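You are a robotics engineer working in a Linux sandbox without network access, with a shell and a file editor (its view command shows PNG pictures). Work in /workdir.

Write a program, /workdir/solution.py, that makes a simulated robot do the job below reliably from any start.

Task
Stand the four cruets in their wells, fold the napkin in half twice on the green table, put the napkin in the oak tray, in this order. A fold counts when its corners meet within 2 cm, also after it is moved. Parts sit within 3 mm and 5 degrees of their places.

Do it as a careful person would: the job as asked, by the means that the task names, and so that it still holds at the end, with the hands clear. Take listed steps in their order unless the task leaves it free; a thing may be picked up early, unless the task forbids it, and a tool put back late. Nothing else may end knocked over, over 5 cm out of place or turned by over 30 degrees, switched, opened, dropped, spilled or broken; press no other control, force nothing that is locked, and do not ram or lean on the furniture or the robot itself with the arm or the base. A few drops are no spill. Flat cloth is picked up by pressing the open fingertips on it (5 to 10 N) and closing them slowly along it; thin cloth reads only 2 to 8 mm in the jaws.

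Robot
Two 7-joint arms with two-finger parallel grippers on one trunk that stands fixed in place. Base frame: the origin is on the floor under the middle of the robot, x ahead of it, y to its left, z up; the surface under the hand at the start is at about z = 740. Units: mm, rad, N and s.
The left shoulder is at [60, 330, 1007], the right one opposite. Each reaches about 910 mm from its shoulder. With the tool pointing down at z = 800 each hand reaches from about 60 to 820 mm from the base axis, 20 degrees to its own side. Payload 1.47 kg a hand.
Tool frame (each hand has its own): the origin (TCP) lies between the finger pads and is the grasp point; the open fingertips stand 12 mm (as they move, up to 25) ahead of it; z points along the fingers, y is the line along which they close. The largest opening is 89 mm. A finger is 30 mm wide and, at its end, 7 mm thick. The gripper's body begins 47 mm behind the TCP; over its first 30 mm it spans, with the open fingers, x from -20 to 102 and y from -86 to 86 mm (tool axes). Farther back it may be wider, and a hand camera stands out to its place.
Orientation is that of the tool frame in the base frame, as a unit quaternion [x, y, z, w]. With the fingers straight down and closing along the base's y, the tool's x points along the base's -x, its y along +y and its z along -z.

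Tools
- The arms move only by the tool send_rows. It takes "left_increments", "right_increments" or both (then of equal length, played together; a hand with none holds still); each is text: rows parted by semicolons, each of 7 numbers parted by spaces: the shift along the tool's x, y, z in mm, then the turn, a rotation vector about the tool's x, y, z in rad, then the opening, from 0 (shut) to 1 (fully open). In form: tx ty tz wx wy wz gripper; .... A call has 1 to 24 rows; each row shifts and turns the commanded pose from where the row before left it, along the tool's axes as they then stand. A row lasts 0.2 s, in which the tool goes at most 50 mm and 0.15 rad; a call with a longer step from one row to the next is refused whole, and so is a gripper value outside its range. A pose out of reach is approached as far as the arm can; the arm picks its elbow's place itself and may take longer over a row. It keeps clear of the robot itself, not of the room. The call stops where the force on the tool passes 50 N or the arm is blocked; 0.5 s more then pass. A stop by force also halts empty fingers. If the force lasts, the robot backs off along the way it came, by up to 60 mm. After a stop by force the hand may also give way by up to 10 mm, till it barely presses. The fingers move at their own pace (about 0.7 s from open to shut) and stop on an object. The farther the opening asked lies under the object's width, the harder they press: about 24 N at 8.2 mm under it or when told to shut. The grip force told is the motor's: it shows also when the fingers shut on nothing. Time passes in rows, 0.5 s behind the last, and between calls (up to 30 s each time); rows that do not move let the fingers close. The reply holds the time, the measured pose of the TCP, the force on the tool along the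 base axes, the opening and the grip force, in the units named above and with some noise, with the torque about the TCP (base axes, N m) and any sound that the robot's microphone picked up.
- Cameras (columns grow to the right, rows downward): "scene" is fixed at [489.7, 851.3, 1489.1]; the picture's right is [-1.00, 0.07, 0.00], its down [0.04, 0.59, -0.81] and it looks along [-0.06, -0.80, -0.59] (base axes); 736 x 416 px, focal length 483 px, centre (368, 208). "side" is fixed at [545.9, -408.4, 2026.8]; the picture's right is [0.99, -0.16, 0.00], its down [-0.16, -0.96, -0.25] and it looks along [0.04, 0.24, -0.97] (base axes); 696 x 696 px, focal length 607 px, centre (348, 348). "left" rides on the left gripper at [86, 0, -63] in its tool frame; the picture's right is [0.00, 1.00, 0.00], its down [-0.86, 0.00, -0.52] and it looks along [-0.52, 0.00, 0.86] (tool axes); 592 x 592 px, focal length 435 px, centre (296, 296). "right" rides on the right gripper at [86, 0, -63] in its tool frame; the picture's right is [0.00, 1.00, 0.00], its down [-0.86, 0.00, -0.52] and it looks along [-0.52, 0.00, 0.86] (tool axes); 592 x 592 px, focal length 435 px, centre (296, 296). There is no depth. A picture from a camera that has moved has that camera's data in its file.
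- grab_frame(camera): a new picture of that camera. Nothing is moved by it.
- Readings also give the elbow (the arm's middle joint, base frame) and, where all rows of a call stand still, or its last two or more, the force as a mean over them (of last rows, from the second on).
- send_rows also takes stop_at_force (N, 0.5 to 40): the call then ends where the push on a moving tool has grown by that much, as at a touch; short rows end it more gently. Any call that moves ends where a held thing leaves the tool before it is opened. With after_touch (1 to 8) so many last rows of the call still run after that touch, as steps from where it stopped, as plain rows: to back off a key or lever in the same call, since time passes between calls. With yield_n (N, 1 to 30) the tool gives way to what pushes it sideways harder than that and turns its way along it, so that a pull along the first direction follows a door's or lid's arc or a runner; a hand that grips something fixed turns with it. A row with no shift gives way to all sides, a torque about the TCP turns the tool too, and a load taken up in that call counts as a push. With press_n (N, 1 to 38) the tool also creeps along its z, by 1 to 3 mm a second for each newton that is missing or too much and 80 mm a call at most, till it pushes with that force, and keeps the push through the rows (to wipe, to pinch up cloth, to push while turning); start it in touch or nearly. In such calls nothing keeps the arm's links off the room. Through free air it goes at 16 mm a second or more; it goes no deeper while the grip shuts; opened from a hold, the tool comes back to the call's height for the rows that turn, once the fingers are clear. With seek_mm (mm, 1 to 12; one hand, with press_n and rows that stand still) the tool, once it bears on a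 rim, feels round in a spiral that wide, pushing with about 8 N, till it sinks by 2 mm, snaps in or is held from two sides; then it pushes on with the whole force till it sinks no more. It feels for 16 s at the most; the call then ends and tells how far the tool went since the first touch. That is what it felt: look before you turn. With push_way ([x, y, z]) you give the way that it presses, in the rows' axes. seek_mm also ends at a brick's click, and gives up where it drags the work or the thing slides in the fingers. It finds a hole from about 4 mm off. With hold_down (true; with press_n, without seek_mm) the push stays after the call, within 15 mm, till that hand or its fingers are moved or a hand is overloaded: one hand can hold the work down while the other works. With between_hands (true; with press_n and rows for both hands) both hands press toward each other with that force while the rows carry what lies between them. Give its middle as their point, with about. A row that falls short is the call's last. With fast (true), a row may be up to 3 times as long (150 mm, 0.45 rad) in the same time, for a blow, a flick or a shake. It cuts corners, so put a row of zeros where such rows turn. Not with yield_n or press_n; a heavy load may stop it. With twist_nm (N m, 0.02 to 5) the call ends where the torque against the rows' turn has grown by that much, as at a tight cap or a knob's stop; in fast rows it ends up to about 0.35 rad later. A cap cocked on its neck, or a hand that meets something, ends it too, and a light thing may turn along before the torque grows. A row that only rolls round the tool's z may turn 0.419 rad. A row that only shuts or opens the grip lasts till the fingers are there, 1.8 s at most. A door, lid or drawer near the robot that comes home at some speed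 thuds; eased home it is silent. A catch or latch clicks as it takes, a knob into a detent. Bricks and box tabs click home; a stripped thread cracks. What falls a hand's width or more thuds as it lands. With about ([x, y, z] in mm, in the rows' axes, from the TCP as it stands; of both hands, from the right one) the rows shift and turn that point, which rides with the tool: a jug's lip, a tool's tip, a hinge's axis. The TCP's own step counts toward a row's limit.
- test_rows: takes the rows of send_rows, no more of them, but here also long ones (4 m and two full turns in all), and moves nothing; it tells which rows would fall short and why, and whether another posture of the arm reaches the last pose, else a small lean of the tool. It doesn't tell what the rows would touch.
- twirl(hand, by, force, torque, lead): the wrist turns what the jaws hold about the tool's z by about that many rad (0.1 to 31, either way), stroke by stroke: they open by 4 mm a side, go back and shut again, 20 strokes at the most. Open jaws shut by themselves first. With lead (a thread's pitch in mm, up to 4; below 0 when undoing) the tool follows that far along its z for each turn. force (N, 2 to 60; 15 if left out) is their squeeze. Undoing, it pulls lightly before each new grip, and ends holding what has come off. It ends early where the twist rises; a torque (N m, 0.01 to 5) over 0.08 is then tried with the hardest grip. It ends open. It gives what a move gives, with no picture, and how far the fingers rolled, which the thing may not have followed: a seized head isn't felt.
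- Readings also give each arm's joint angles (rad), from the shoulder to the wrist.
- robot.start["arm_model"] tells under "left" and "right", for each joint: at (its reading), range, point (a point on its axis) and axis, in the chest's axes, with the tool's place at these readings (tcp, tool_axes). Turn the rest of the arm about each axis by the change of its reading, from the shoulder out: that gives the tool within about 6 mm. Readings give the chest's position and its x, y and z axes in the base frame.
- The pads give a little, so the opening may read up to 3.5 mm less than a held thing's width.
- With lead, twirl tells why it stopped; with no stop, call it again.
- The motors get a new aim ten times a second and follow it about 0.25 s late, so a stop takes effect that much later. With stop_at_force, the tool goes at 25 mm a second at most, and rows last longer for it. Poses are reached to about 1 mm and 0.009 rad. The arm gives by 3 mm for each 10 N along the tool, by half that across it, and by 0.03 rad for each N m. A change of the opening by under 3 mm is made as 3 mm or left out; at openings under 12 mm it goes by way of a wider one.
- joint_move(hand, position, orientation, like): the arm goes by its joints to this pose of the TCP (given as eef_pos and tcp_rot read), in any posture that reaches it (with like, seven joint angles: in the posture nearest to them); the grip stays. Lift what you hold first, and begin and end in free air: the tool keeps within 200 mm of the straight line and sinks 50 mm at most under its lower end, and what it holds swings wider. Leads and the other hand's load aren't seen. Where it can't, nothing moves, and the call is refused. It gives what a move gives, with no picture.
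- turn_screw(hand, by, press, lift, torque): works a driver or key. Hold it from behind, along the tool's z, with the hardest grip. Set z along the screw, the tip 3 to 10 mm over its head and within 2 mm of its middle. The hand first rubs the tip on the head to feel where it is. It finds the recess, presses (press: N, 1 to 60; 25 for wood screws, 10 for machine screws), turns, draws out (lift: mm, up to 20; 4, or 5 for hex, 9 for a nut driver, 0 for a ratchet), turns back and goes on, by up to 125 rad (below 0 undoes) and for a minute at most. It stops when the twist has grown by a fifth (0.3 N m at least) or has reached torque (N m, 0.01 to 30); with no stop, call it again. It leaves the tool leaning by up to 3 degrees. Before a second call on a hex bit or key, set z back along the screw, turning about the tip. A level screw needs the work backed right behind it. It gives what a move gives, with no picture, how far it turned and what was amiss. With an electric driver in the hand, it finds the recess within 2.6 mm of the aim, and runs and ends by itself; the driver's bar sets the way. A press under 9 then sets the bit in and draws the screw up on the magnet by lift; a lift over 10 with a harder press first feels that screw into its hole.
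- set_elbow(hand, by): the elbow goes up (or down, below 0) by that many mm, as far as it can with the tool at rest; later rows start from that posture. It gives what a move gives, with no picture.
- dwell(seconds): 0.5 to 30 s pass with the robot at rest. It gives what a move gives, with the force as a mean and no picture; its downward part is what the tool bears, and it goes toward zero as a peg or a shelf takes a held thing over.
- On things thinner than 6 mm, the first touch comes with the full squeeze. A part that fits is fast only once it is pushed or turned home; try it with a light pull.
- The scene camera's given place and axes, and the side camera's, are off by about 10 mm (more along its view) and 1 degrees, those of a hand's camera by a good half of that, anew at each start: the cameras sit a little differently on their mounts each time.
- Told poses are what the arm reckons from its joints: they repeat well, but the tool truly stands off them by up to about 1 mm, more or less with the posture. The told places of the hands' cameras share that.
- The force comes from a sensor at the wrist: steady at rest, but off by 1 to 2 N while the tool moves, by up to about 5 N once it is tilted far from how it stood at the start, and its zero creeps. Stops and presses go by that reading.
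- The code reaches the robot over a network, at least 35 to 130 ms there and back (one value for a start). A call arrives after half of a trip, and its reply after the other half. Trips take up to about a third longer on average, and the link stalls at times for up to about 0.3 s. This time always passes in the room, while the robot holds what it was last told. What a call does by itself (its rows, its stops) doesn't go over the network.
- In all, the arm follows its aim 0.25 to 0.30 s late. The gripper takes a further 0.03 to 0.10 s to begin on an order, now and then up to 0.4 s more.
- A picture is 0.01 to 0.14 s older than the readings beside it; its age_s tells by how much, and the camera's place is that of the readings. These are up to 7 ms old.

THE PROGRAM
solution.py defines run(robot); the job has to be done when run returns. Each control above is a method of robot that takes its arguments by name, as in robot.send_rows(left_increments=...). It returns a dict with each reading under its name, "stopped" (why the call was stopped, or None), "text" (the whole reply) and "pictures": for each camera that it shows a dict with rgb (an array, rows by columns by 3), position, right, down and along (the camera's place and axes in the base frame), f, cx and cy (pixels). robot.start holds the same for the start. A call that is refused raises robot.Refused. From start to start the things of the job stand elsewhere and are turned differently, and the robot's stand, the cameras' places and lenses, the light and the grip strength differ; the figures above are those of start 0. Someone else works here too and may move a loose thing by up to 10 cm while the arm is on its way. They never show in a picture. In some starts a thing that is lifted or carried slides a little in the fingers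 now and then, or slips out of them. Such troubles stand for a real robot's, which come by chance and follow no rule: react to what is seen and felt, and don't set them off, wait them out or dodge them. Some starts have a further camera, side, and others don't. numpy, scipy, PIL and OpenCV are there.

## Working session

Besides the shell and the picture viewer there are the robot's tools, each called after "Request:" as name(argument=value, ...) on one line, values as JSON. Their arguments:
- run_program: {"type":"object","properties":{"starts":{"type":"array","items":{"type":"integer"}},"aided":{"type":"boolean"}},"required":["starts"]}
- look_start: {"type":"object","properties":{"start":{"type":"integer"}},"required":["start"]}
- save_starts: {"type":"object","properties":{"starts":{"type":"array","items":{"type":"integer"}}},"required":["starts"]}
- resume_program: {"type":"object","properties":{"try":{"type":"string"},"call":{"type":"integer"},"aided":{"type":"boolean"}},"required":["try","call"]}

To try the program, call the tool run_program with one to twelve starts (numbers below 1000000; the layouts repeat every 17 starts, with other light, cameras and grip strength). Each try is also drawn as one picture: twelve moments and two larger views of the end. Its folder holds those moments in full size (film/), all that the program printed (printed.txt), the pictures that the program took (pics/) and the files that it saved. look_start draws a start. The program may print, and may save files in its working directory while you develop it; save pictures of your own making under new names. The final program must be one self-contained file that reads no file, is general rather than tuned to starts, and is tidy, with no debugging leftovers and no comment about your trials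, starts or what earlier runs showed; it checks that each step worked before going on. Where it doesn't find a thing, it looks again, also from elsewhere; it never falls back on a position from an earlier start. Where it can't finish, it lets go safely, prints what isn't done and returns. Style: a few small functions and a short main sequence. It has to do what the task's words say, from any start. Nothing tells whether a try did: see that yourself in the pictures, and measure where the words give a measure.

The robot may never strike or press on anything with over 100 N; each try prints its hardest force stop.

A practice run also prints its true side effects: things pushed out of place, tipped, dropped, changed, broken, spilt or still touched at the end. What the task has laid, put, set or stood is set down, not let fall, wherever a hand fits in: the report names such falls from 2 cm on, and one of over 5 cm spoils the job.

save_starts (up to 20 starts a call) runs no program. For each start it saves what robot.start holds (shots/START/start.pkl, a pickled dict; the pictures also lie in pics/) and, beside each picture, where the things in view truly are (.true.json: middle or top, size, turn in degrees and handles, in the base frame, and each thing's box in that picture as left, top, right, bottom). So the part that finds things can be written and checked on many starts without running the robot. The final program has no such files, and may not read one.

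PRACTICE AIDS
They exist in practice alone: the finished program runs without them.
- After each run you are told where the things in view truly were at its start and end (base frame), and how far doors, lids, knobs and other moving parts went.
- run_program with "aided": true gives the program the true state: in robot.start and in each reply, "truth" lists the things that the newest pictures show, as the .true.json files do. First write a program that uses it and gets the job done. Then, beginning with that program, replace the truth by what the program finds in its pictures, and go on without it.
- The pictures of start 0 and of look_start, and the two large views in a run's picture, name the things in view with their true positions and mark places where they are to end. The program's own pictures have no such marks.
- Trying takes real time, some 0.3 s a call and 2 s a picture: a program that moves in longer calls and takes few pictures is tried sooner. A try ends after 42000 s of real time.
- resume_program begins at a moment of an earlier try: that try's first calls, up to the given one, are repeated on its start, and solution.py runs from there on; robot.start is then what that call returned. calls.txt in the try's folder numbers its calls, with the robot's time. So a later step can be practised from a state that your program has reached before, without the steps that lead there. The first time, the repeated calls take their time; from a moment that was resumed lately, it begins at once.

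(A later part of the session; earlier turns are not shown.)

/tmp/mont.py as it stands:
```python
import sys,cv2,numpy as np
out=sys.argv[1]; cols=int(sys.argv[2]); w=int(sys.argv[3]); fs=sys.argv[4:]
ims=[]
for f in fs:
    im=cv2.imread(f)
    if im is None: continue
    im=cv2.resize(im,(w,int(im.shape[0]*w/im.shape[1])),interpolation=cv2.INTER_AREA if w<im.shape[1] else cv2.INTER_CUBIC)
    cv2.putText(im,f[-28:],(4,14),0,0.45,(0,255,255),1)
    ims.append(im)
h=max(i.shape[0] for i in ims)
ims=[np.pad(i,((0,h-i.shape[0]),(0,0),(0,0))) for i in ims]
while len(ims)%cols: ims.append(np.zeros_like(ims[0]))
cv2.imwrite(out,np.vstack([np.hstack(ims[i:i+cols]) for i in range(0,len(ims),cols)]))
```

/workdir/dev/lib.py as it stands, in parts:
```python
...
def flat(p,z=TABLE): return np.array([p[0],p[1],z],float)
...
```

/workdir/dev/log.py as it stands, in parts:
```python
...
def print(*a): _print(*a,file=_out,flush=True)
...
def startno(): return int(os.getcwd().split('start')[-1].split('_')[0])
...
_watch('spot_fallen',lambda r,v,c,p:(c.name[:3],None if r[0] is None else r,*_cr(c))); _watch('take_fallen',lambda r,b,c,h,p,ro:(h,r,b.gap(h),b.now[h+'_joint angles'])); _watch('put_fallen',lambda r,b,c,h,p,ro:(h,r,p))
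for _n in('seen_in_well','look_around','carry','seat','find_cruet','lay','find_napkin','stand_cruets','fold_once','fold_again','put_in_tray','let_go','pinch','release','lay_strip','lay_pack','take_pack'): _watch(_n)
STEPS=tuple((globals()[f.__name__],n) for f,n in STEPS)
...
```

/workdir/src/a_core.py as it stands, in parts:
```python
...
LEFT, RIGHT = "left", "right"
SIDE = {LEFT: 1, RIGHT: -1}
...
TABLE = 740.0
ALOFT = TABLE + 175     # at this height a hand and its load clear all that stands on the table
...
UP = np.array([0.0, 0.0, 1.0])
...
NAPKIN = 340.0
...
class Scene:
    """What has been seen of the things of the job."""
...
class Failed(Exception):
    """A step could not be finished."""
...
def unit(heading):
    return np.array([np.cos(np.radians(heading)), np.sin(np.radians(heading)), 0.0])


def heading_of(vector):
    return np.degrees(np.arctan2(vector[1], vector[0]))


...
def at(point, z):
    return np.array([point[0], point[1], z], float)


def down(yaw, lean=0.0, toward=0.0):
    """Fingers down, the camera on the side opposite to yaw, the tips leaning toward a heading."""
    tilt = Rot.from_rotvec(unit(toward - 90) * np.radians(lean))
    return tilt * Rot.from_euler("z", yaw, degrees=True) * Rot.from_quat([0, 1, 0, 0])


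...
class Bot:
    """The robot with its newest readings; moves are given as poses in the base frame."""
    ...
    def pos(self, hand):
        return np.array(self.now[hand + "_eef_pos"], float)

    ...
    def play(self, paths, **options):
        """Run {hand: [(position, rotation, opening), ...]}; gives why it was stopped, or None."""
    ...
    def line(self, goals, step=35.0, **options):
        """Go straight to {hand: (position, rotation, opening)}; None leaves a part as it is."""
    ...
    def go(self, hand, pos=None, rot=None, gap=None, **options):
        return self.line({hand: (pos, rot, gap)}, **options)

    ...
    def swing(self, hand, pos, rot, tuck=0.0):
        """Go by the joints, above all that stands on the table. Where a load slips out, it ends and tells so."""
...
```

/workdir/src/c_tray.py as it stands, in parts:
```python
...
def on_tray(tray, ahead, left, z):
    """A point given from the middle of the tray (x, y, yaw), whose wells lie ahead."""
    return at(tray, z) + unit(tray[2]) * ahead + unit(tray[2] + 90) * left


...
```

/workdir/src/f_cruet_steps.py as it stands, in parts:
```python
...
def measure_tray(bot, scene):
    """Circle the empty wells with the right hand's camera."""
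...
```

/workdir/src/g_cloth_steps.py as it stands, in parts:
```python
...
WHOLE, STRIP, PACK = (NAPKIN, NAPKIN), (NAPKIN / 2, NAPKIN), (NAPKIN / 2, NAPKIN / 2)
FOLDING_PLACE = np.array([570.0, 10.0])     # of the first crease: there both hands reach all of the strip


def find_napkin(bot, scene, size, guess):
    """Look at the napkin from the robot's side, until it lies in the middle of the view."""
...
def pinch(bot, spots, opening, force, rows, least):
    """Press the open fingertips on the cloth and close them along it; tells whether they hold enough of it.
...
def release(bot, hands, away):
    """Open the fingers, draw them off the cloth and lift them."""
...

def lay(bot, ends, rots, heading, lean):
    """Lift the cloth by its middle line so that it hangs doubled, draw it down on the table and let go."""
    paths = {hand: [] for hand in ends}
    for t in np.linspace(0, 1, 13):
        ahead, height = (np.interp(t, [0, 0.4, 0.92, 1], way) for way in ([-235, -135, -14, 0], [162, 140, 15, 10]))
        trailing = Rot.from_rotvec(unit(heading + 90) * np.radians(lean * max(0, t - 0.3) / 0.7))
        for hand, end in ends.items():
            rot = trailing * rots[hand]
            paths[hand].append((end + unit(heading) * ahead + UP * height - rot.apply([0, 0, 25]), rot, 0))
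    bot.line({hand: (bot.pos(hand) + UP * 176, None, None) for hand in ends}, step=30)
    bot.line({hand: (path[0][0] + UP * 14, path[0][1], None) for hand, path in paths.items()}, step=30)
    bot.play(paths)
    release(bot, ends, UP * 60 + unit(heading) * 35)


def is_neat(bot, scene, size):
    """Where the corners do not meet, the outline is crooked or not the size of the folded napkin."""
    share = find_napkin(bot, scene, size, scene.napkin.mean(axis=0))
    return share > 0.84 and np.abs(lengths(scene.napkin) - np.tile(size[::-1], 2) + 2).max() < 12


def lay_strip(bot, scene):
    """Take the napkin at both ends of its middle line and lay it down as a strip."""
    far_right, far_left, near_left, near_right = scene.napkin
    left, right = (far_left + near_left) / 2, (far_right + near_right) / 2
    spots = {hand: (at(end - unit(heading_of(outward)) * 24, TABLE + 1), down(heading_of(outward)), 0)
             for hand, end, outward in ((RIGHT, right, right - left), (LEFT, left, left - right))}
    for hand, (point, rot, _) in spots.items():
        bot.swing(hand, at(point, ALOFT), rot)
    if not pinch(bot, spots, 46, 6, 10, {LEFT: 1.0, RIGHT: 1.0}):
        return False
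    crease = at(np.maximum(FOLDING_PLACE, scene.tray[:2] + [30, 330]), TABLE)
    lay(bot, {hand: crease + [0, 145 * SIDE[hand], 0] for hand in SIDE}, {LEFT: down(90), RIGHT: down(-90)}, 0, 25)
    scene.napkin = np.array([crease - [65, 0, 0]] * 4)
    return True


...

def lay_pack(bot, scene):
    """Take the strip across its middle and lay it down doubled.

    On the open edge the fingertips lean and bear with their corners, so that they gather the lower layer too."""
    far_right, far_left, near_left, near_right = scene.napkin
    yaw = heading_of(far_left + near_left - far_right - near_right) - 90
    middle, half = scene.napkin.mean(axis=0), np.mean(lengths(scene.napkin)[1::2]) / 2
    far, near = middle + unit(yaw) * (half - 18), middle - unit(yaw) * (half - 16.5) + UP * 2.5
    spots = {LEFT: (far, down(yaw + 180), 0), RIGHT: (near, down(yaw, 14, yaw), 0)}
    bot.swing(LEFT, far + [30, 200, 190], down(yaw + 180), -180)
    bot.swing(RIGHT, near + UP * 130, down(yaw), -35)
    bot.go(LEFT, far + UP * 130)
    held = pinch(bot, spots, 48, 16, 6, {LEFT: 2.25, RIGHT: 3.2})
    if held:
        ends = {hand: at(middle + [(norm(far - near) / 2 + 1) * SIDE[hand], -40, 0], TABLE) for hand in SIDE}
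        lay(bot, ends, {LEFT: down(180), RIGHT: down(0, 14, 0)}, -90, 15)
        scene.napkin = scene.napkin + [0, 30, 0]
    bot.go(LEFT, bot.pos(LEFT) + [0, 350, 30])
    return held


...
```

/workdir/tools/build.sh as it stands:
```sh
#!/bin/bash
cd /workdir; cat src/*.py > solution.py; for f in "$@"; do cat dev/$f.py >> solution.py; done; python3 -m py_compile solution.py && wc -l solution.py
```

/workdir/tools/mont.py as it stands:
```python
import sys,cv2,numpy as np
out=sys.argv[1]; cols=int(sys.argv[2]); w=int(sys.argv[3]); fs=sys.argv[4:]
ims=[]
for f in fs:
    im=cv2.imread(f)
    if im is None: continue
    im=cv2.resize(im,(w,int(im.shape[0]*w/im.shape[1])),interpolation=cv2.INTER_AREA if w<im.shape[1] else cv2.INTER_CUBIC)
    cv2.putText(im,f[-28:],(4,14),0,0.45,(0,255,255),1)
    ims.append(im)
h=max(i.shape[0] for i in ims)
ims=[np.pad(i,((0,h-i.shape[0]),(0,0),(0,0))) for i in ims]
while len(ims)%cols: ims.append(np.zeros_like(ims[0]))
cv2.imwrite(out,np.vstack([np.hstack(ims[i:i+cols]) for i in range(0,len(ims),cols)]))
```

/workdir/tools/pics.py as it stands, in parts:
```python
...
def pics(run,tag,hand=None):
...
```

View /workdir/v/m1.png

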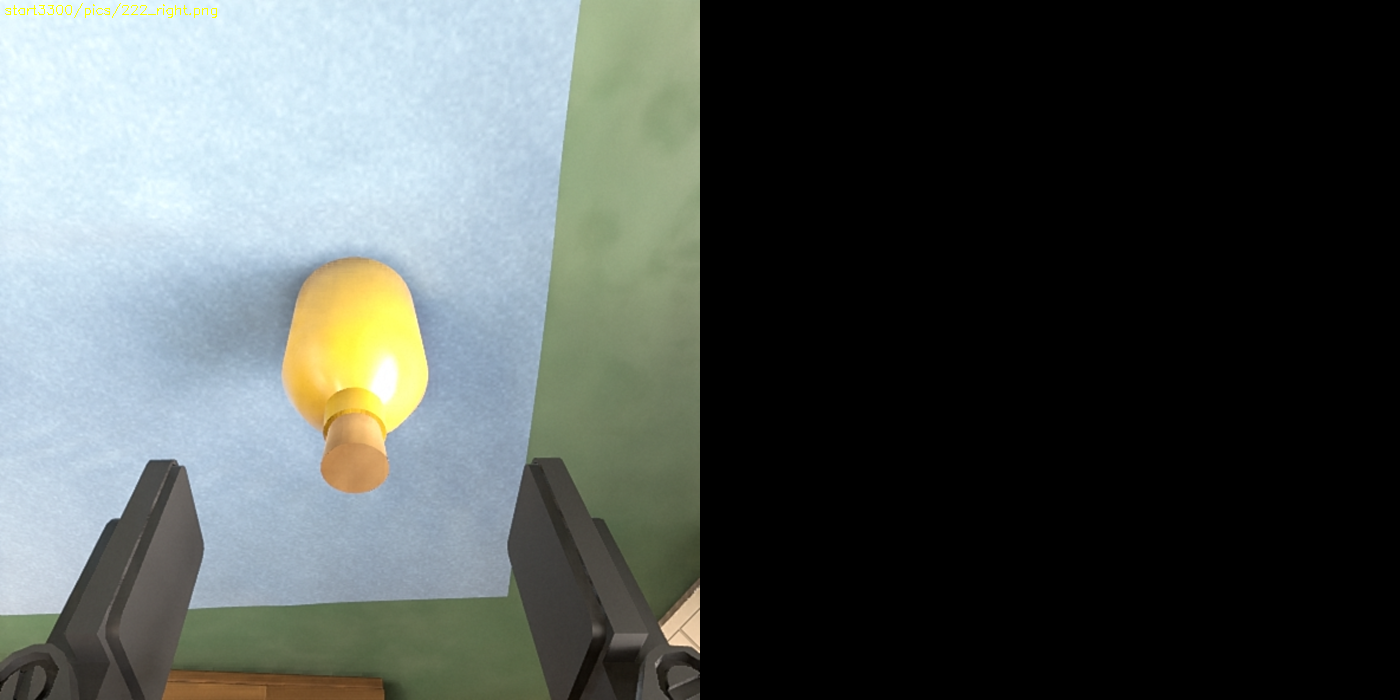

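```bash
cd /workdir; cat tools/pics.py; python3 - <<'EOF'
import sys; sys.path[:0]=['tools']
from pics import pics
M=pics('025_start3300','','right')
fs=[m['file'] for m in M if m['call'] in (222,241)]
print(fs)
import os; os.system('python3 tools/mont.py v/m1.png 2 700 '+' '.join(f if f.endswith('png') else f.replace('.json','')+'.png' for f in fs))
EOF
```

```text
import json,glob,sys
def pics(run,tag,hand=None):
    out=[]
    for d in sorted(glob.glob(f'/workdir/runs/{run}')):
        try: M=json.load(open(d+'/meta.json'))
        except Exception: continue
        F={h:sorted(glob.glob(f'{d}/pics/*_{h}.png'),key=lambda f:int(f.split('/')[-1].split('_')[0]))[1:] for h in('left','right','scene')}
        for m in M:
            if not F[m['hand']]: continue
            m['file']=F[m['hand']].pop(0); m['dir']=d
            if m['tag'].startswith(tag) and hand in(None,m['hand']): out.append(m)
    return out
if __name__=='__main__':
    print(' '.join(m['file'].replace('/workdir/','') for m in pics(*sys.argv[1:])))
['/workdir/runs/025_start3300/pics/255_right.png', '/workdir/runs/025_start3300/pics/277_right.png']
```

View /workdir/v/m1.png

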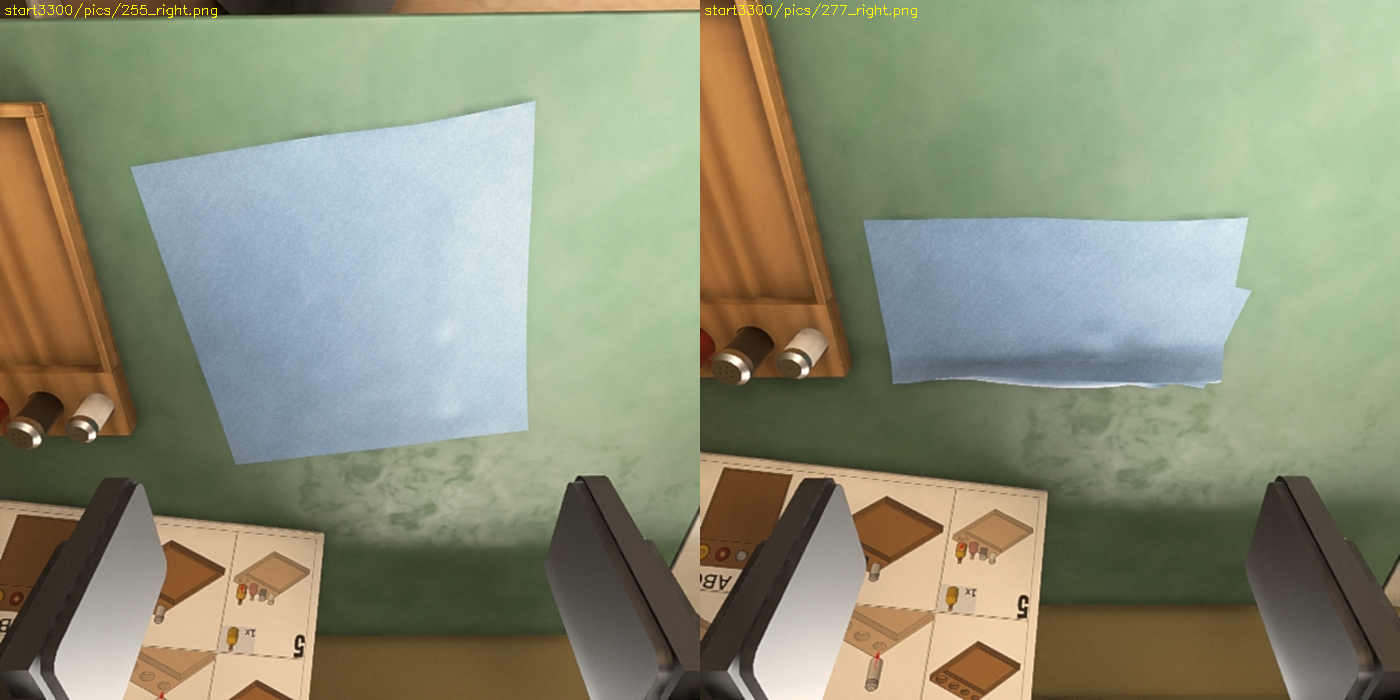

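```bash
cd /workdir; ls dev tools; cat dev/e18.py; cat tools/cl.sh; grep -l "fold_once" dev/e*.py
```

```text
dev:
base.py
c1.py
clear.py
e1.py
e10.py
e11.py
e12.py
e13.py
e14.py
e15.py
e16.py
e17.py
e18.py
e2.py
e3.py
e4.py
e5.py
e6.py
e7.py
e8.py
e9.py
kin.py
lib.py
log.py
t_bad.py
t_cal.py
t_col.py
t_det.py
t_det2.py
t_el.py
t_end.py
t_fall.py
t_fall2.py
t_hand.py
t_hold.py
t_in.py
t_in2.py
t_left.py
t_miss.py
t_nap.py
t_nap0.py
t_ov.py
t_ov2.py
t_ov3.py
t_post.py
t_prof.py
t_prof2.py
t_prof3.py
t_sink.py
t_sw.py
t_sw2.py
t_take.py
t_tuck.py
t_wood.py
wellfit.py

tools:
build.sh
cl.sh
crop.py
ex.sh
held.py
lay.py
mont.py
nth.sh
pics.py
res.sh
spots.py
summ.py


def snap(bot,name,cams=('left',)):
    t=None
    for cam in cams:
        r=bot.robot.grab_frame(camera=cam); cv2.imwrite(name+'_'+cam+'.png',np.asarray(r['pictures'][cam]['rgb'])[...,::-1])
        t=([x for x in r['truth'] if x['name']=='napkin']+[t])[0]
    print(name,np.round(t['own_corners']).astype(int).tolist() if t else None,bot.pos(LEFT),bot.gap(LEFT),bot.now['left_grasp_force'],bot.now['left_force'])
def _run(robot):
    bot=Bot(robot); _B[0]=bot; snap(bot,'a0',('left','right'))
    squeeze(bot,SIDE); snap(bot,'a1')
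#!/bin/bash
for d in $(ls -d runs/$1_* | sort); do echo "== ${d#*start} $(grep -E "^V |squeeze|spot_cloth|is_neat|Stopped|Error|  #|The cruets" $d/log.txt | sed -E "s/^[0-9]+ t[0-9]+ //; s/ top [0-9]+ \[\[.*//; s/TRUE pairs/T/; s/spot_cloth \[\[.*\]\] \[/[/; s/squeeze//; s/\('[lr]', ([0-9.]+), [0-9.]+\)/\1/g; s/\. / /g; s/is_neat True/ok/" | cut -c1-${2:-100} | tr '\n' ';')"; done
dev/e11.py
dev/e12.py
```

```bash
cd /workdir; cat dev/e12.py; echo ------; cat dev/e17.py
```

```text
def _run(robot):
    global GRAB,EDGE,PRESS
    k=startno()//17-175
    GRAB=[(-17,4,4,0,6),(-24,4,4,0,6),(-20,20,0,0,6),(-28,14,-28,6,8),(-28,14,-14,4,8),(-40,6,-10,0,8)][k%6]
    print('V',GRAB)
    bot,scene=Bot(robot),Scene(); measure_tray(bot,scene); fold_once(bot,scene)
    EDGE,PRESS=16,8
    real=globals()['pinch']
    globals()['pinch']=lambda b,sp,o,f,r,l: real(b,sp,o,f,r,{LEFT:99,RIGHT:99})
    lay_pack(bot,scene); globals()['pinch']=real
    EDGE,PRESS=2,16; find_napkin(bot, scene, STRIP, scene.napkin.mean(axis=0))
    if lay_strip(bot,scene,True) and is_neat(bot,scene,STRIP) and lay_pack(bot,scene): is_neat(bot,scene,PACK)
------


def snap(bot,name,cams=('scene','left')):
    t=None
    for cam in cams:
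        r=bot.robot.grab_frame(camera=cam); cv2.imwrite(name+'_'+cam+'.png',np.asarray(r['pictures'][cam]['rgb'])[...,::-1])
        t=([x for x in r['truth'] if x['name']=='napkin']+[t])[0]
    print(name,np.round(t['own_corners']).astype(int).tolist() if t else None,bot.pos(LEFT),bot.pos(RIGHT))
def _run(robot):
    bot=Bot(robot); bot.asked={LEFT:0,RIGHT:0}; print([k for k in robot.start])
    crease=np.array([570,50,TABLE]); ends={h:crease+[0,145*SIDE[h],0] for h in SIDE}; rots={LEFT:down(90),RIGHT:down(-90)}; heading=0; lean=25
    paths = {hand: [] for hand in ends}
    for t in np.linspace(0, 1, 13):
        ahead, height = (np.interp(t, [0, 0.4, 0.92, 1], way) for way in ([-235, -135, -14, 0], [162, 140, 15, 10]))
        trailing = Rot.from_rotvec(unit(heading + 90) * np.radians(lean * max(0, t - 0.3) / 0.7))
        for hand, end in ends.items():
            rot = trailing * rots[hand]
            paths[hand].append((end + unit(heading) * ahead + UP * height - rot.apply([0, 0, 25]), rot, 0))
    snap(bot,'a0')
    bot.line({hand: (bot.pos(hand) + UP * 176, None, None) for hand in ends}, step=30); snap(bot,'a1')
    bot.line({hand: (path[0][0] + UP * 14, path[0][1], None) for hand, path in paths.items()}, step=30); snap(bot,'a2')
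    for i,(a,b) in enumerate(((0,2),(2,4),(4,6),(6,8),(8,10),(10,13))):
        bot.play({h:p[a:b] for h,p in paths.items()}); snap(bot,'b%d'%i)
    release(bot, ends, UP * 60 + unit(heading) * 35); snap(bot,'c')
```

```bash
cd /workdir; python3 - <<'EOF'
p='src/g_cloth_steps.py'; s=open(p).read()
s=s.replace('return share > 0.84 and','return share > 0.82 and')
old=s[s.index('def lay(bot'):s.index('def is_neat')]
new='''def lay(bot, ends, rots, heading, lean, length=NAPKIN / 2):
    """Lift the pinched cloth until it hangs to its whole length, draw it down on the table and let go."""
    paths = {hand: [] for hand in ends}
    ways = [-length - 65, -length + 35, -14, 0], [length - 8, length - 30, 15, 10]
    for t in np.linspace(0, 1, int(length / 13)):
        ahead, height = (np.interp(t, [0, 0.4, 0.92, 1], way) for way in ways)
        trailing = Rot.from_rotvec(unit(heading + 90) * np.radians(lean * max(0, t - 0.3) / 0.7))
        for hand, end in ends.items():
            rot = trailing * rots[hand]
            paths[hand].append((end + unit(heading) * ahead + UP * height - rot.apply([0, 0, 25]), rot, 0))
    bot.line({hand: (bot.pos(hand) + UP * (length + 6), None, None) for hand in ends}, step=30)
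    bot.line({hand: (path[0][0] + UP * 14, path[0][1], None) for hand, path in paths.items()}, step=30)
    bot.play(paths)
    release(bot, ends, UP * 60 + unit(heading) * 35)


'''
s=s.replace(old,new)
old=s[s.index('def lay_strip'):s.index('def lay_pack')]
new='''def lay_across(bot, scene, left, right, length):
    """Take the cloth at two points of its side edges and lay it down so that it reaches this far toward the robot."""
    spots = {hand: (at(end - unit(heading_of(outward)) * 24, TABLE + 1), down(heading_of(outward)), 0)
             for hand, end, outward in ((RIGHT, right, right - left), (LEFT, left, left - right))}
    for hand, (point, rot, _) in spots.items():
        bot.swing(hand, at(point, ALOFT), rot)
    if not pinch(bot, spots, 46, 6, 10, {LEFT: 1.0, RIGHT: 1.0}):
        return False
    middle = at(np.maximum(FOLDING_PLACE, scene.tray[:2] + [-55, 330]), TABLE)
    lay(bot, {hand: middle + [length / 2, 145 * SIDE[hand], 0] for hand in SIDE},
        {LEFT: down(90), RIGHT: down(-90)}, 0, 25, length)
    scene.napkin = np.array([middle + [20, 0, 0]] * 4)
    return True


def spread_out(bot, scene):
    """Undo a crooked first fold: lift the upper layer near its hem and lay the napkin flat."""
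    far_right, far_left, near_left, near_right = scene.napkin
    inward = unit(heading_of(far_right + far_left - near_left - near_right)) * HEM
    if not lay_across(bot, scene, near_left + inward, near_right + inward, NAPKIN - HEM):
        raise Failed("the corners of the first fold do not meet")


def fold_once(bot, scene):
    """Take the napkin at both ends of its middle line and lay it down as a strip."""
    middle = on_tray(scene.tray, 20, 360, TABLE)
    for _ in range(5):
        find_napkin(bot, scene, WHOLE, middle)
        far_right, far_left, near_left, near_right = scene.napkin
        if lay_across(bot, scene, (far_left + near_left) / 2, (far_right + near_right) / 2, NAPKIN / 2):
            if is_neat(bot, scene, STRIP):
                return
            spread_out(bot, scene)
        middle = scene.napkin.mean(axis=0)
    raise Failed("the napkin does not come to lie in a neat strip")


'''
s=s.replace(old,new)
s=s.replace('''FOLDING_PLACE = np.array([570.0, 10.0])     # of the first crease: there both hands reach all of the strip
''','''FOLDING_PLACE = np.array([485.0, 10.0])     # of the strip's middle: there both hands reach all of it
HEM = 40.0                                  # how far from its edge a single layer is pinched
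''')
open(p,'w').write(s)
EOF
sed -i "s/'lay_strip',/'lay_across','spread_out',/" dev/log.py
cat > dev/e19.py <<'EOF'


def _run(robot):
    global HEM,FOLDING_PLACE
    k=startno()
    HEM=[40,32,50][k%3]; off=[(25,0),(0,-25),(0,0),(20,20)][k//3%4]
    print('V',HEM,off)
    bot,scene=Bot(robot),Scene(); measure_tray(bot,scene)
    find_napkin(bot, scene, WHOLE, on_tray(scene.tray, 20, 360, TABLE))
    fr,fl,nl,nr=scene.napkin
    lay_across(bot,scene,(fl+nl)/2+[off[0],0,0],(fr+nr)/2+[off[1],0,0],170); is_neat(bot,scene,STRIP)
    spread_out(bot,scene)
    find_napkin(bot, scene, WHOLE, scene.napkin.mean(axis=0))
    fr,fl,nl,nr=scene.napkin
    lay_across(bot,scene,(fl+nl)/2,(fr+nr)/2,170); is_neat(bot,scene,STRIP)
EOF
tools/build.sh log e19
```

```text
1241 solution.py
```

Request:
run_program(starts=[3400,3401,3402,3403,3404,3405,3406,3407,3408,3409,3410,3411], aided=true)

```text
start 3400: the program ran to its end; ended at 116 s after 59 calls; force stops 0; side effects: none; picture: runs/030_start3400/film.png
truly, at the start (base frame, mm): salt shaker middle [670.0, 241.0, 771.0], turned 95.0 degrees; pepper shaker middle [401.0, 217.0, 773.0], turned 11.0 degrees; vinegar cruet middle [487.0, 240.0, 785.0], turned -128.0 degrees; oil cruet middle [587.0, 194.0, 785.0], turned 138.0 degrees; napkin middle [531.0, -85.0, 741.0], its own corners [[723.0, -226.0, 741.0], [671.0, 106.0, 741.0], [339.0, 54.0, 741.0], [387.0, -273.0, 741.0]], 100% lying open; green table top [695.0, -133.0, 740.0], turned 90.0 degrees; oak tray top [474.0, -430.0, 748.0], turned 90.0 degrees; oak tray middle [510.0, -430.0, 752.0], turned -90.0 degrees
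truly, at the end (base frame, mm): salt shaker middle [670.0, 241.0, 771.0], turned 95.0 degrees; pepper shaker middle [401.0, 217.0, 773.0], turned 11.0 degrees; vinegar cruet middle [487.0, 240.0, 785.0], turned -128.0 degrees; oil cruet middle [587.0, 194.0, 785.0], turned 138.0 degrees; napkin middle [497.0, 7.0, 742.0], its own corners [[405.0, -151.0, 741.0], [423.0, 184.0, 741.0], [430.0, 168.0, 742.0], [430.0, -166.0, 741.0]], 52% lying open; green table top [695.0, -133.0, 740.0], turned 90.0 degrees; oak tray top [474.0, -430.0, 748.0], turned 90.0 degrees; oak tray middle [510.0, -430.0, 752.0], turned -90.0 degrees

start 3401: the program ran to its end; ended at 141 s after 59 calls; force stops 1, the hardest at 71 N; side effects: none; picture: runs/030_start3401/film.png
truly, at the start (base frame, mm): salt shaker middle [371.0, 152.0, 771.0], turned -142.0 degrees; pepper shaker middle [664.0, 115.0, 773.0], turned 132.0 degrees; vinegar cruet middle [674.0, 187.0, 785.0], turned 78.0 degrees; oil cruet middle [439.0, 161.0, 785.0], turned 8.0 degrees; napkin middle [467.0, -134.0, 741.0], its own corners [[650.0, -287.0, 741.0], [619.0, 48.0, 741.0], [284.0, 17.0, 741.0], [312.0, -313.0, 741.0]], 100% lying open; green table top [645.0, -183.0, 740.0], turned 90.0 degrees; oak tray top [424.0, -480.0, 748.0], turned 90.0 degrees; oak tray middle [460.0, -480.0, 752.0], turned -90.0 degrees
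truly, at the end (base frame, mm): salt shaker middle [363.0, 151.0, 771.0], turned -144.0 degrees; pepper shaker middle [664.0, 115.0, 773.0], turned 132.0 degrees; vinegar cruet middle [674.0, 187.0, 785.0], turned 78.0 degrees; oil cruet middle [426.0, 163.0, 764.0], turned 87.0 degrees; napkin middle [497.0, 5.0, 742.0], its own corners [[403.0, -152.0, 741.0], [438.0, 150.0, 783.0], [431.0, 141.0, 775.0], [460.0, -167.0, 741.0]], 52% lying open; green table top [645.0, -183.0, 740.0], turned 90.0 degrees; oak tray top [424.0, -480.0, 748.0], turned 90.0 degrees; oak tray middle [460.0, -480.0, 752.0], turned -90.0 degrees

start 3402: the program ran to its end; ended at 132 s after 81 calls; force stops 0; side effects: none; picture: runs/030_start3402/film.png
truly, at the start (base frame, mm): salt shaker middle [296.0, 328.0, 771.0], turned -48.0 degrees; pepper shaker middle [296.0, 390.0, 773.0], turned -177.0 degrees; vinegar cruet middle [480.0, 376.0, 785.0], turned 64.0 degrees; oil cruet middle [706.0, 302.0, 785.0], turned 84.0 degrees; napkin middle [445.0, 82.0, 741.0], its own corners [[636.0, -60.0, 741.0], [586.0, 273.0, 741.0], [254.0, 222.0, 741.0], [300.0, -105.0, 741.0]], 100% lying open; green table top [595.0, 17.0, 740.0], turned 90.0 degrees; oak tray top [374.0, -280.0, 748.0], turned 90.0 degrees; oak tray middle [410.0, -280.0, 752.0], turned -90.0 degrees; tray leaflet middle [816.0, -183.0, 873.0], turned -99.0 degrees
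truly, at the end (base frame, mm): salt shaker middle [296.0, 328.0, 771.0], turned -48.0 degrees; pepper shaker middle [296.0, 390.0, 773.0], turned -177.0 degrees; vinegar cruet middle [480.0, 376.0, 785.0], turned 64.0 degrees; oil cruet middle [706.0, 302.0, 785.0], turned 84.0 degrees; napkin middle [271.0, 73.0, 752.0], its own corners [[251.0, -86.0, 741.0], [270.0, 234.0, 741.0], [222.0, 229.0, 741.0], [259.0, -100.0, 745.0]], 24% lying open; green table top [595.0, 17.0, 740.0], turned 90.0 degrees; oak tray top [374.0, -280.0, 748.0], turned 90.0 degrees; tray leaflet middle [816.0, -183.0, 873.0], turned -99.0 degrees

start 3403: the program ran to its end; ended at 159 s after 87 calls; force stops 0; side effects: none; picture: runs/030_start3403/film.png
truly, at the start (base frame, mm): salt shaker middle [350.0, 285.0, 771.0], turned 160.0 degrees; pepper shaker middle [638.0, 226.0, 773.0], turned -82.0 degrees; vinegar cruet middle [702.0, 211.0, 785.0], turned -20.0 degrees; oil cruet middle [471.0, 261.0, 785.0], turned -67.0 degrees; napkin middle [494.0, -27.0, 741.0], its own corners [[690.0, -162.0, 741.0], [627.0, 168.0, 741.0], [298.0, 106.0, 741.0], [356.0, -219.0, 741.0]], 100% lying open; green table top [695.0, -83.0, 740.0], turned 90.0 degrees; oak tray top [474.0, -380.0, 748.0], turned 90.0 degrees; oak tray middle [510.0, -380.0, 752.0], turned -90.0 degrees
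truly, at the end (base frame, mm): salt shaker middle [350.0, 285.0, 771.0], turned 160.0 degrees; pepper shaker middle [640.0, 228.0, 773.0], turned -80.0 degrees; vinegar cruet middle [702.0, 211.0, 785.0], turned -20.0 degrees; oil cruet middle [471.0, 261.0, 785.0], turned -67.0 degrees; napkin middle [592.0, 32.0, 746.0], its own corners [[399.0, -31.0, 741.0], [618.0, 173.0, 741.0], [644.0, 172.0, 754.0], [613.0, -156.0, 743.0]], 55% lying open; green table top [695.0, -83.0, 740.0], turned 90.0 degrees; oak tray top [474.0, -380.0, 748.0], turned 90.0 degrees

start 3404: the program ran to its end; ended at 165 s after 89 calls; force stops 0; side effects: none; picture: runs/030_start3404/film.png
truly, at the start (base frame, mm): salt shaker middle [575.0, 254.0, 771.0], turned 114.0 degrees; pepper shaker middle [456.0, 369.0, 773.0], turned 58.0 degrees; vinegar cruet middle [428.0, 229.0, 785.0], turned -125.0 degrees; oil cruet middle [605.0, 356.0, 785.0], turned -62.0 degrees; napkin middle [563.0, 6.0, 741.0], its own corners [[766.0, -120.0, 741.0], [689.0, 204.0, 741.0], [362.0, 130.0, 741.0], [434.0, -193.0, 741.0]], 100% lying open; green table top [745.0, -33.0, 740.0], turned 90.0 degrees; oak tray top [524.0, -330.0, 748.0], turned 90.0 degrees; oak tray middle [560.0, -330.0, 752.0], turned -90.0 degrees
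truly, at the end (base frame, mm): salt shaker middle [575.0, 254.0, 771.0], turned 114.0 degrees; pepper shaker middle [456.0, 369.0, 773.0], turned 58.0 degrees; vinegar cruet middle [428.0, 229.0, 785.0], turned -125.0 degrees; oil cruet middle [605.0, 356.0, 785.0], turned -62.0 degrees; napkin middle [519.0, 11.0, 741.0], its own corners [[473.0, -153.0, 742.0], [474.0, 177.0, 742.0], [440.0, 180.0, 741.0], [439.0, -156.0, 741.0]], 54% lying open; green table top [745.0, -33.0, 740.0], turned 90.0 degrees; oak tray top [524.0, -330.0, 748.0], turned 90.0 degrees

start 3405: the program ran to its end; ended at 157 s after 86 calls; force stops 0; side effects: none; picture: runs/030_start3405/film.png
truly, at the start (base frame, mm): salt shaker middle [573.0, 268.0, 771.0], turned 22.0 degrees; pepper shaker middle [443.0, 366.0, 773.0], turned 58.0 degrees; vinegar cruet middle [382.0, 187.0, 785.0], turned 175.0 degrees; oil cruet middle [310.0, 232.0, 785.0], turned -35.0 degrees; napkin middle [445.0, -18.0, 741.0], its own corners [[636.0, -160.0, 741.0], [586.0, 173.0, 741.0], [254.0, 122.0, 741.0], [300.0, -205.0, 741.0]], 100% lying open; green table top [595.0, -83.0, 740.0], turned 90.0 degrees; oak tray top [374.0, -380.0, 748.0], turned 90.0 degrees; oak tray middle [410.0, -380.0, 752.0], turned -90.0 degrees; tray leaflet middle [770.0, -246.0, 873.0], turned -98.0 degrees
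truly, at the end (base frame, mm): salt shaker middle [573.0, 268.0, 771.0], turned 22.0 degrees; pepper shaker middle [443.0, 366.0, 773.0], turned 58.0 degrees; vinegar cruet middle [382.0, 187.0, 785.0], turned 175.0 degrees; oil cruet middle [310.0, 232.0, 785.0], turned -35.0 degrees; napkin middle [498.0, 8.0, 741.0], its own corners [[453.0, -160.0, 742.0], [453.0, 175.0, 744.0], [422.0, 176.0, 741.0], [422.0, -161.0, 741.0]], 54% lying open; green table top [595.0, -83.0, 740.0], turned 90.0 degrees; oak tray top [374.0, -380.0, 748.0], turned 90.0 degrees

start 3406: the program ran to its end; ended at 161 s after 86 calls; force stops 0; side effects: none; picture: runs/030_start3406/film.png
truly, at the start (base frame, mm): salt shaker middle [663.0, 227.0, 771.0], turned 57.0 degrees; pepper shaker middle [487.0, 255.0, 773.0], turned 172.0 degrees; vinegar cruet middle [361.0, 366.0, 785.0], turned -7.0 degrees; oil cruet middle [251.0, 401.0, 785.0], turned -129.0 degrees; napkin middle [408.0, 55.0, 741.0], its own corners [[592.0, -96.0, 741.0], [558.0, 238.0, 741.0], [224.0, 204.0, 741.0], [254.0, -125.0, 741.0]], 100% lying open; green table top [595.0, -33.0, 740.0], turned 90.0 degrees; oak tray top [374.0, -330.0, 748.0], turned 90.0 degrees; oak tray middle [410.0, -330.0, 752.0], turned -90.0 degrees; tray leaflet middle [780.0, -297.0, 873.0], turned -95.0 degrees
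truly, at the end (base frame, mm): salt shaker middle [663.0, 227.0, 771.0], turned 57.0 degrees; pepper shaker middle [487.0, 255.0, 773.0], turned 172.0 degrees; vinegar cruet middle [361.0, 366.0, 785.0], turned -7.0 degrees; oil cruet middle [251.0, 401.0, 785.0], turned -129.0 degrees; napkin middle [501.0, 14.0, 741.0], its own corners [[454.0, -155.0, 742.0], [456.0, 180.0, 742.0], [425.0, 180.0, 741.0], [426.0, -155.0, 741.0]], 56% lying open; green table top [595.0, -33.0, 740.0], turned 90.0 degrees; oak tray top [374.0, -330.0, 748.0], turned 90.0 degrees

start 3407: the program ran to its end; ended at 114 s after 57 calls; force stops 0; side effects: none; picture: runs/030_start3407/film.png
truly, at the start (base frame, mm): salt shaker middle [503.0, 254.0, 771.0], turned 40.0 degrees; pepper shaker middle [486.0, 147.0, 773.0], turned 158.0 degrees; vinegar cruet middle [672.0, 227.0, 785.0], turned -104.0 degrees; oil cruet middle [411.0, 114.0, 785.0], turned 61.0 degrees; napkin middle [595.0, -68.0, 741.0], its own corners [[786.0, -210.0, 741.0], [736.0, 123.0, 741.0], [404.0, 72.0, 741.0], [450.0, -255.0, 741.0]], 100% lying open; green table top [745.0, -133.0, 740.0], turned 90.0 degrees; oak tray top [524.0, -430.0, 748.0], turned 90.0 degrees; oak tray middle [560.0, -430.0, 752.0], turned -90.0 degrees
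truly, at the end (base frame, mm): salt shaker middle [503.0, 254.0, 771.0], turned 40.0 degrees; pepper shaker middle [454.0, 102.0, 758.0], turned 172.0 degrees; vinegar cruet middle [672.0, 227.0, 785.0], turned -104.0 degrees; oil cruet middle [411.0, 114.0, 785.0], turned 61.0 degrees; napkin middle [518.0, -2.0, 742.0], its own corners [[457.0, -158.0, 741.0], [490.0, 127.0, 771.0], [522.0, 74.0, 743.0], [420.0, -161.0, 741.0]], 52% lying open; green table top [745.0, -133.0, 740.0], turned 90.0 degrees; oak tray top [524.0, -430.0, 748.0], turned 90.0 degrees; oak tray middle [560.0, -430.0, 752.0], turned -90.0 degrees

start 3408: the program ran to its end; ended at 164 s after 87 calls; force stops 0; side effects: none; picture: runs/030_start3408/film.png
truly, at the start (base frame, mm): salt shaker middle [315.0, 330.0, 771.0], turned -113.0 degrees; pepper shaker middle [484.0, 406.0, 773.0], turned 5.0 degrees; vinegar cruet middle [437.0, 273.0, 785.0], turned 61.0 degrees; oil cruet middle [549.0, 379.0, 785.0], turned -164.0 degrees; napkin middle [428.0, 4.0, 741.0], its own corners [[613.0, -146.0, 741.0], [577.0, 188.0, 741.0], [243.0, 152.0, 741.0], [275.0, -177.0, 741.0]], 100% lying open; green table top [595.0, -33.0, 740.0], turned 90.0 degrees; oak tray top [374.0, -330.0, 748.0], turned 90.0 degrees; oak tray middle [410.0, -330.0, 752.0], turned -90.0 degrees
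truly, at the end (base frame, mm): salt shaker middle [315.0, 330.0, 771.0], turned -113.0 degrees; pepper shaker middle [484.0, 406.0, 773.0], turned 5.0 degrees; vinegar cruet middle [437.0, 273.0, 785.0], turned 61.0 degrees; oil cruet middle [549.0, 379.0, 785.0], turned -164.0 degrees; napkin middle [499.0, 8.0, 741.0], its own corners [[454.0, -158.0, 742.0], [455.0, 178.0, 741.0], [426.0, 176.0, 741.0], [421.0, -160.0, 741.0]], 56% lying open; green table top [595.0, -33.0, 740.0], turned 90.0 degrees; oak tray top [374.0, -330.0, 748.0], turned 90.0 degrees

start 3409: the program ran to its end; ended at 159 s after 86 calls; force stops 0; side effects: none; picture: runs/030_start3409/film.png
truly, at the start (base frame, mm): salt shaker middle [593.0, 268.0, 771.0], turned 111.0 degrees; pepper shaker middle [343.0, 316.0, 773.0], turned -168.0 degrees; vinegar cruet middle [490.0, 387.0, 785.0], turned 0.0 degrees; oil cruet middle [766.0, 340.0, 785.0], turned -51.0 degrees; napkin middle [447.0, 63.0, 741.0], its own corners [[642.0, -75.0, 741.0], [583.0, 256.0, 741.0], [254.0, 198.0, 741.0], [307.0, -129.0, 741.0]], 100% lying open; green table top [645.0, -33.0, 740.0], turned 90.0 degrees; oak tray top [424.0, -330.0, 748.0], turned 90.0 degrees; oak tray middle [460.0, -330.0, 752.0], turned -90.0 degrees
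truly, at the end (base frame, mm): salt shaker middle [593.0, 268.0, 771.0], turned 111.0 degrees; pepper shaker middle [343.0, 316.0, 773.0], turned -168.0 degrees; vinegar cruet middle [490.0, 387.0, 785.0], turned 0.0 degrees; oil cruet middle [766.0, 340.0, 785.0], turned -51.0 degrees; napkin middle [505.0, 4.0, 741.0], its own corners [[444.0, -171.0, 741.0], [421.0, 166.0, 742.0], [422.0, 173.0, 741.0], [423.0, -161.0, 741.0]], 54% lying open; green table top [645.0, -33.0, 740.0], turned 90.0 degrees; oak tray top [424.0, -330.0, 748.0], turned 90.0 degrees

start 3410: the program ran to its end; ended at 163 s after 86 calls; force stops 0; side effects: none; picture: runs/030_start3410/film.png
truly, at the start (base frame, mm): salt shaker middle [468.0, 98.0, 772.0], turned -145.0 degrees; pepper shaker middle [372.0, 79.0, 774.0], turned -16.0 degrees; vinegar cruet middle [440.0, 207.0, 785.0], turned 92.0 degrees; oil cruet middle [516.0, 232.0, 785.0], turned -21.0 degrees; napkin middle [410.0, -77.0, 742.0], its own corners [[610.0, -204.0, 741.0], [540.0, 114.0, 741.0], [213.0, 50.0, 741.0], [278.0, -273.0, 741.0]], 98% lying open; green table top [595.0, -183.0, 740.0], turned 90.0 degrees; oak tray top [374.0, -480.0, 748.0], turned 90.0 degrees; oak tray middle [410.0, -480.0, 752.0], turned -90.0 degrees
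truly, at the end (base frame, mm): salt shaker middle [278.0, 272.0, 754.0], turned -48.0 degrees; pepper shaker middle [353.0, 99.0, 757.0], turned -101.0 degrees; vinegar cruet middle [440.0, 207.0, 785.0], turned 92.0 degrees; oil cruet middle [516.0, 232.0, 785.0], turned -21.0 degrees; napkin middle [499.0, 11.0, 741.0], its own corners [[420.0, -160.0, 742.0], [419.0, 178.0, 741.0], [421.0, 180.0, 741.0], [421.0, -155.0, 741.0]], 52% lying open; green table top [595.0, -183.0, 740.0], turned 90.0 degrees; oak tray top [374.0, -480.0, 748.0], turned 90.0 degrees

start 3411: the program ran to its end; ended at 108 s after 60 calls; force stops 0; side effects: none; picture: runs/030_start3411/film.png
truly, at the start (base frame, mm): salt shaker middle [424.0, 228.0, 771.0], turned 151.0 degrees; pepper shaker middle [724.0, 218.0, 773.0], turned 13.0 degrees; vinegar cruet middle [520.0, 232.0, 785.0], turned 95.0 degrees; oil cruet middle [714.0, 292.0, 785.0], turned -131.0 degrees; napkin middle [518.0, 11.0, 741.0], its own corners [[707.0, -134.0, 741.0], [661.0, 199.0, 741.0], [329.0, 154.0, 741.0], [370.0, -175.0, 741.0]], 100% lying open; green table top [695.0, -33.0, 740.0], turned 90.0 degrees; oak tray top [474.0, -330.0, 748.0], turned 90.0 degrees; oak tray middle [510.0, -330.0, 752.0], turned -90.0 degrees; tray leaflet middle [928.0, -227.0, 873.0], turned -94.0 degrees
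truly, at the end (base frame, mm): salt shaker middle [424.0, 228.0, 771.0], turned 151.0 degrees; pepper shaker middle [724.0, 218.0, 773.0], turned 13.0 degrees; vinegar cruet middle [520.0, 232.0, 785.0], turned 95.0 degrees; oil cruet middle [714.0, 292.0, 785.0], turned -131.0 degrees; napkin middle [497.0, 6.0, 742.0], its own corners [[401.0, -147.0, 741.0], [440.0, 187.0, 741.0], [434.0, 165.0, 741.0], [425.0, -165.0, 741.0]], 51% lying open; green table top [695.0, -33.0, 740.0], turned 90.0 degrees; oak tray top [474.0, -330.0, 748.0], turned 90.0 degrees; oak tray middle [510.0, -330.0, 752.0], turned -90.0 degrees
```

```bash
cd /workdir; tools/cl.sh 030 120 | cut -c1-900
```

```text
== 3400 V 32 (0, -25);[327 337 331 340.] 0.91 T 339 336 all 475; 2.1 2.1;[336 169 355 183.] 0.83 T 38 17 all 353;is_neat False; 10.5 2.1;
== 3401 V 50 (0, -25);[324 336 331 339.] 0.91 T 339 336 all 476; 2.0 2.0;[341 166 354 183.] 0.77 T 38 10 all 315;is_neat False;  # 52 95.3 ['pinch'] ['stopped in row 2 (left hand): the force on the tool passed its limit at 71 N (the readings are f; 2.0 0.0;
== 3402 V 40 (0, 0);[333 336 324 340.] 0.90 T 339 336 all 475; 2.0 2.0;[339 166 338 169.] 0.98 T 1 2 all 338;ok; 2.0 2.0;  # 54 103.1 ['lay'] ['the right forearm leant on something, up to 52 N', 'stopped in row 7 (right hand): the arm was bl;  # 55 104.9 ['lay'] ['the right forearm leant on something, up to 37 N', 'stopped in row 3 (right hand): the arm was bl;spot_cloth None;  # 67 REFUSED joint_move it found no way there; nothing moved;  # 68 119.9 ['find_napkin'] ['right hand out of reach, approached as far as the arm can: row 2 (row 2: the arm is stret;spot_cloth None;spot_cloth None;[344 346 316 343.] 0.57 T 17 48 all 334;  # 77 REFUSED joint_move it found no way there; nothing moved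;  # 78 130.6 ['find_napkin'] ['right hand out of reach, approached as far as the arm can: row 4 (row 4: the arm is stret;  # 79 REFUSED joint_move it found no way there; nothing moved;  # 80 131.6 ['fin
== 3403 V 32 (0, 0);[325 336 331 339.] 0.90 T 339 335 all 475; 1.9 1.9;[338 167 339 169.] 0.96 T 3 2 all 338;ok; 1.9 2.9;  # 63 112.8 ['release'] ['left hand out of reach, approached as far as the arm can: row 1 (row 1: the arm is stretched;;[361 330 329 345.] 0.18 T 268 17 all 332;[359 353 355 333.] 0.10 T 268 17 all 332; 1.9 0.3;[350 168 337 183.] 0.33 T 248 29 all 330;is_neat False;
== 3404 V 50 (0, 0);[333 338 326 341.] 0.86 T 340 335 all 475; 1.9 1.9;[337 168 339 169.] 0.94 T 3 3 all 338;ok; 1.9 1.9;  # 63 119.6 ['lay'] ['left hand out of reach, approached as far as the arm can: row 22 (row 22: the arm is stretched; s;  # 65 121.8 ['release'] ['left hand out of reach, approached as far as the arm can: row 1 (row 1: the arm is stretched;;[336 330 334 333.] 0.70 T 236 235 all 408; 1.9 1.9;[339 182 338 185.] 0.98 T 34 34 all 336;is_neat False;
== 3405 V 40 (20, 20);[326 337 332 340.] 0.88 T 339 336 all 475; 2.0 2.0;[339 190 337 190.] 0.93 T 35 37 all 339;is_neat False; 2.0 2.0;  # 61 103.8 ['release'] ['left hand out of reach, approached as far as the arm can: row 1 (row 1: the arm is stretched;;[338 333 334 328.] 0.69 T 270 267 all 430; 2.0 2.0;[338 181 338 183.] 0.94 T 31 31 all 337;is_neat False;
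== 3406 V 32 (20, 20);[325 336 331 340.] 0.88 T 339 336 all 475; 2.1 2.1;[336 188 337 192.] 0.96 T 40 42 all 342;is_neat False; 2.1 2.1;  # 59 101.5 ['lay'] ['right hand out of reach, approached as far as the arm can: row 23 (row 23: the arm is stretched; ;  # 61 103.3 ['release'] ['left hand out of reach, approached as far as the arm can: row 1 (row 1: the arm is stretched;;[336 335 336 330.] 0.71 T 269 268 all 430; 2.1 2.1;[338 178 338 179.] 0.96 T 28 31 all 336;ok;
== 3407 V 50 (20, 20);[326 337 331 340.] 0.90 T 339 336 all 475; 1.9 1.9;[341 181 332 188.] 0.78 T 36 37 all 305;is_neat False; 1.9 33.3;
== 3408 V 40 (25, 0);[327 339 333 340.] 0.88 T 339 336 all 475; 1.9 1.9;[340 193 363 162.] 0.71 T 21 47 all 360;is_neat False; 1.9 1.9;  # 62 115.4 ['release'] ['left hand out of reach, approached as far as the arm can: row 1 (row 1: the arm is stretched;;[331 330 337 337.] 0.66 T 265 267 all 429; 1.9 1.9;[338 181 339 182.] 0.96 T 33 29 all 340;is_neat False;
== 3409 V 32 (25, 0);[333 335 327 340.] 0.88 T 339 334 all 474; 2.0 2.0;[336 184 333 174.] 0.82 T 40 106 all 379;is_neat False; 2.0 2.0;  # 60 110.1 ['release'] ['right hand out of reach, approached as far as the arm can: row 1 (row 1: the arm is stretched;  # 61 111.0 ['release'] ['left hand out of reach, approached as far as the arm can: row 1 (row 1: the arm is stretched;;[337 343 331 323.] 0.68 T 263 269 all 431; 2.0 2.0;[338 167 345 167.] 0.91 T 23 7 all 345;ok;
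== 3410 V 50 (25, 0);[346 335 328 341.] 0.79 T 339 333 all 471;[333 335 328 341.] 0.79 T 339 333 all 471; 2.0 2.0;[333 180 356 174.] 0.73 T 15 55 all 353;is_neat False; 2.0 2.0;  # 62 108.5 ['release'] ['right hand out of reach, approached as far as the arm can: row 1 (row 1: the arm is stretched;[331 351 330 339.] 0.57 T 234 236 all 408; 2.0 2.0;[336 175 341 172.] 0.91 T 5 3 all 340;ok;
== 3411 V 40 (0, -25);[324 336 332 339.] 0.88 T 339 335 all 475; 1.9 1.9;[338 163 358 184.] 0.85 T 37 21 all 357;is_neat False; 0.0 2.6;
```

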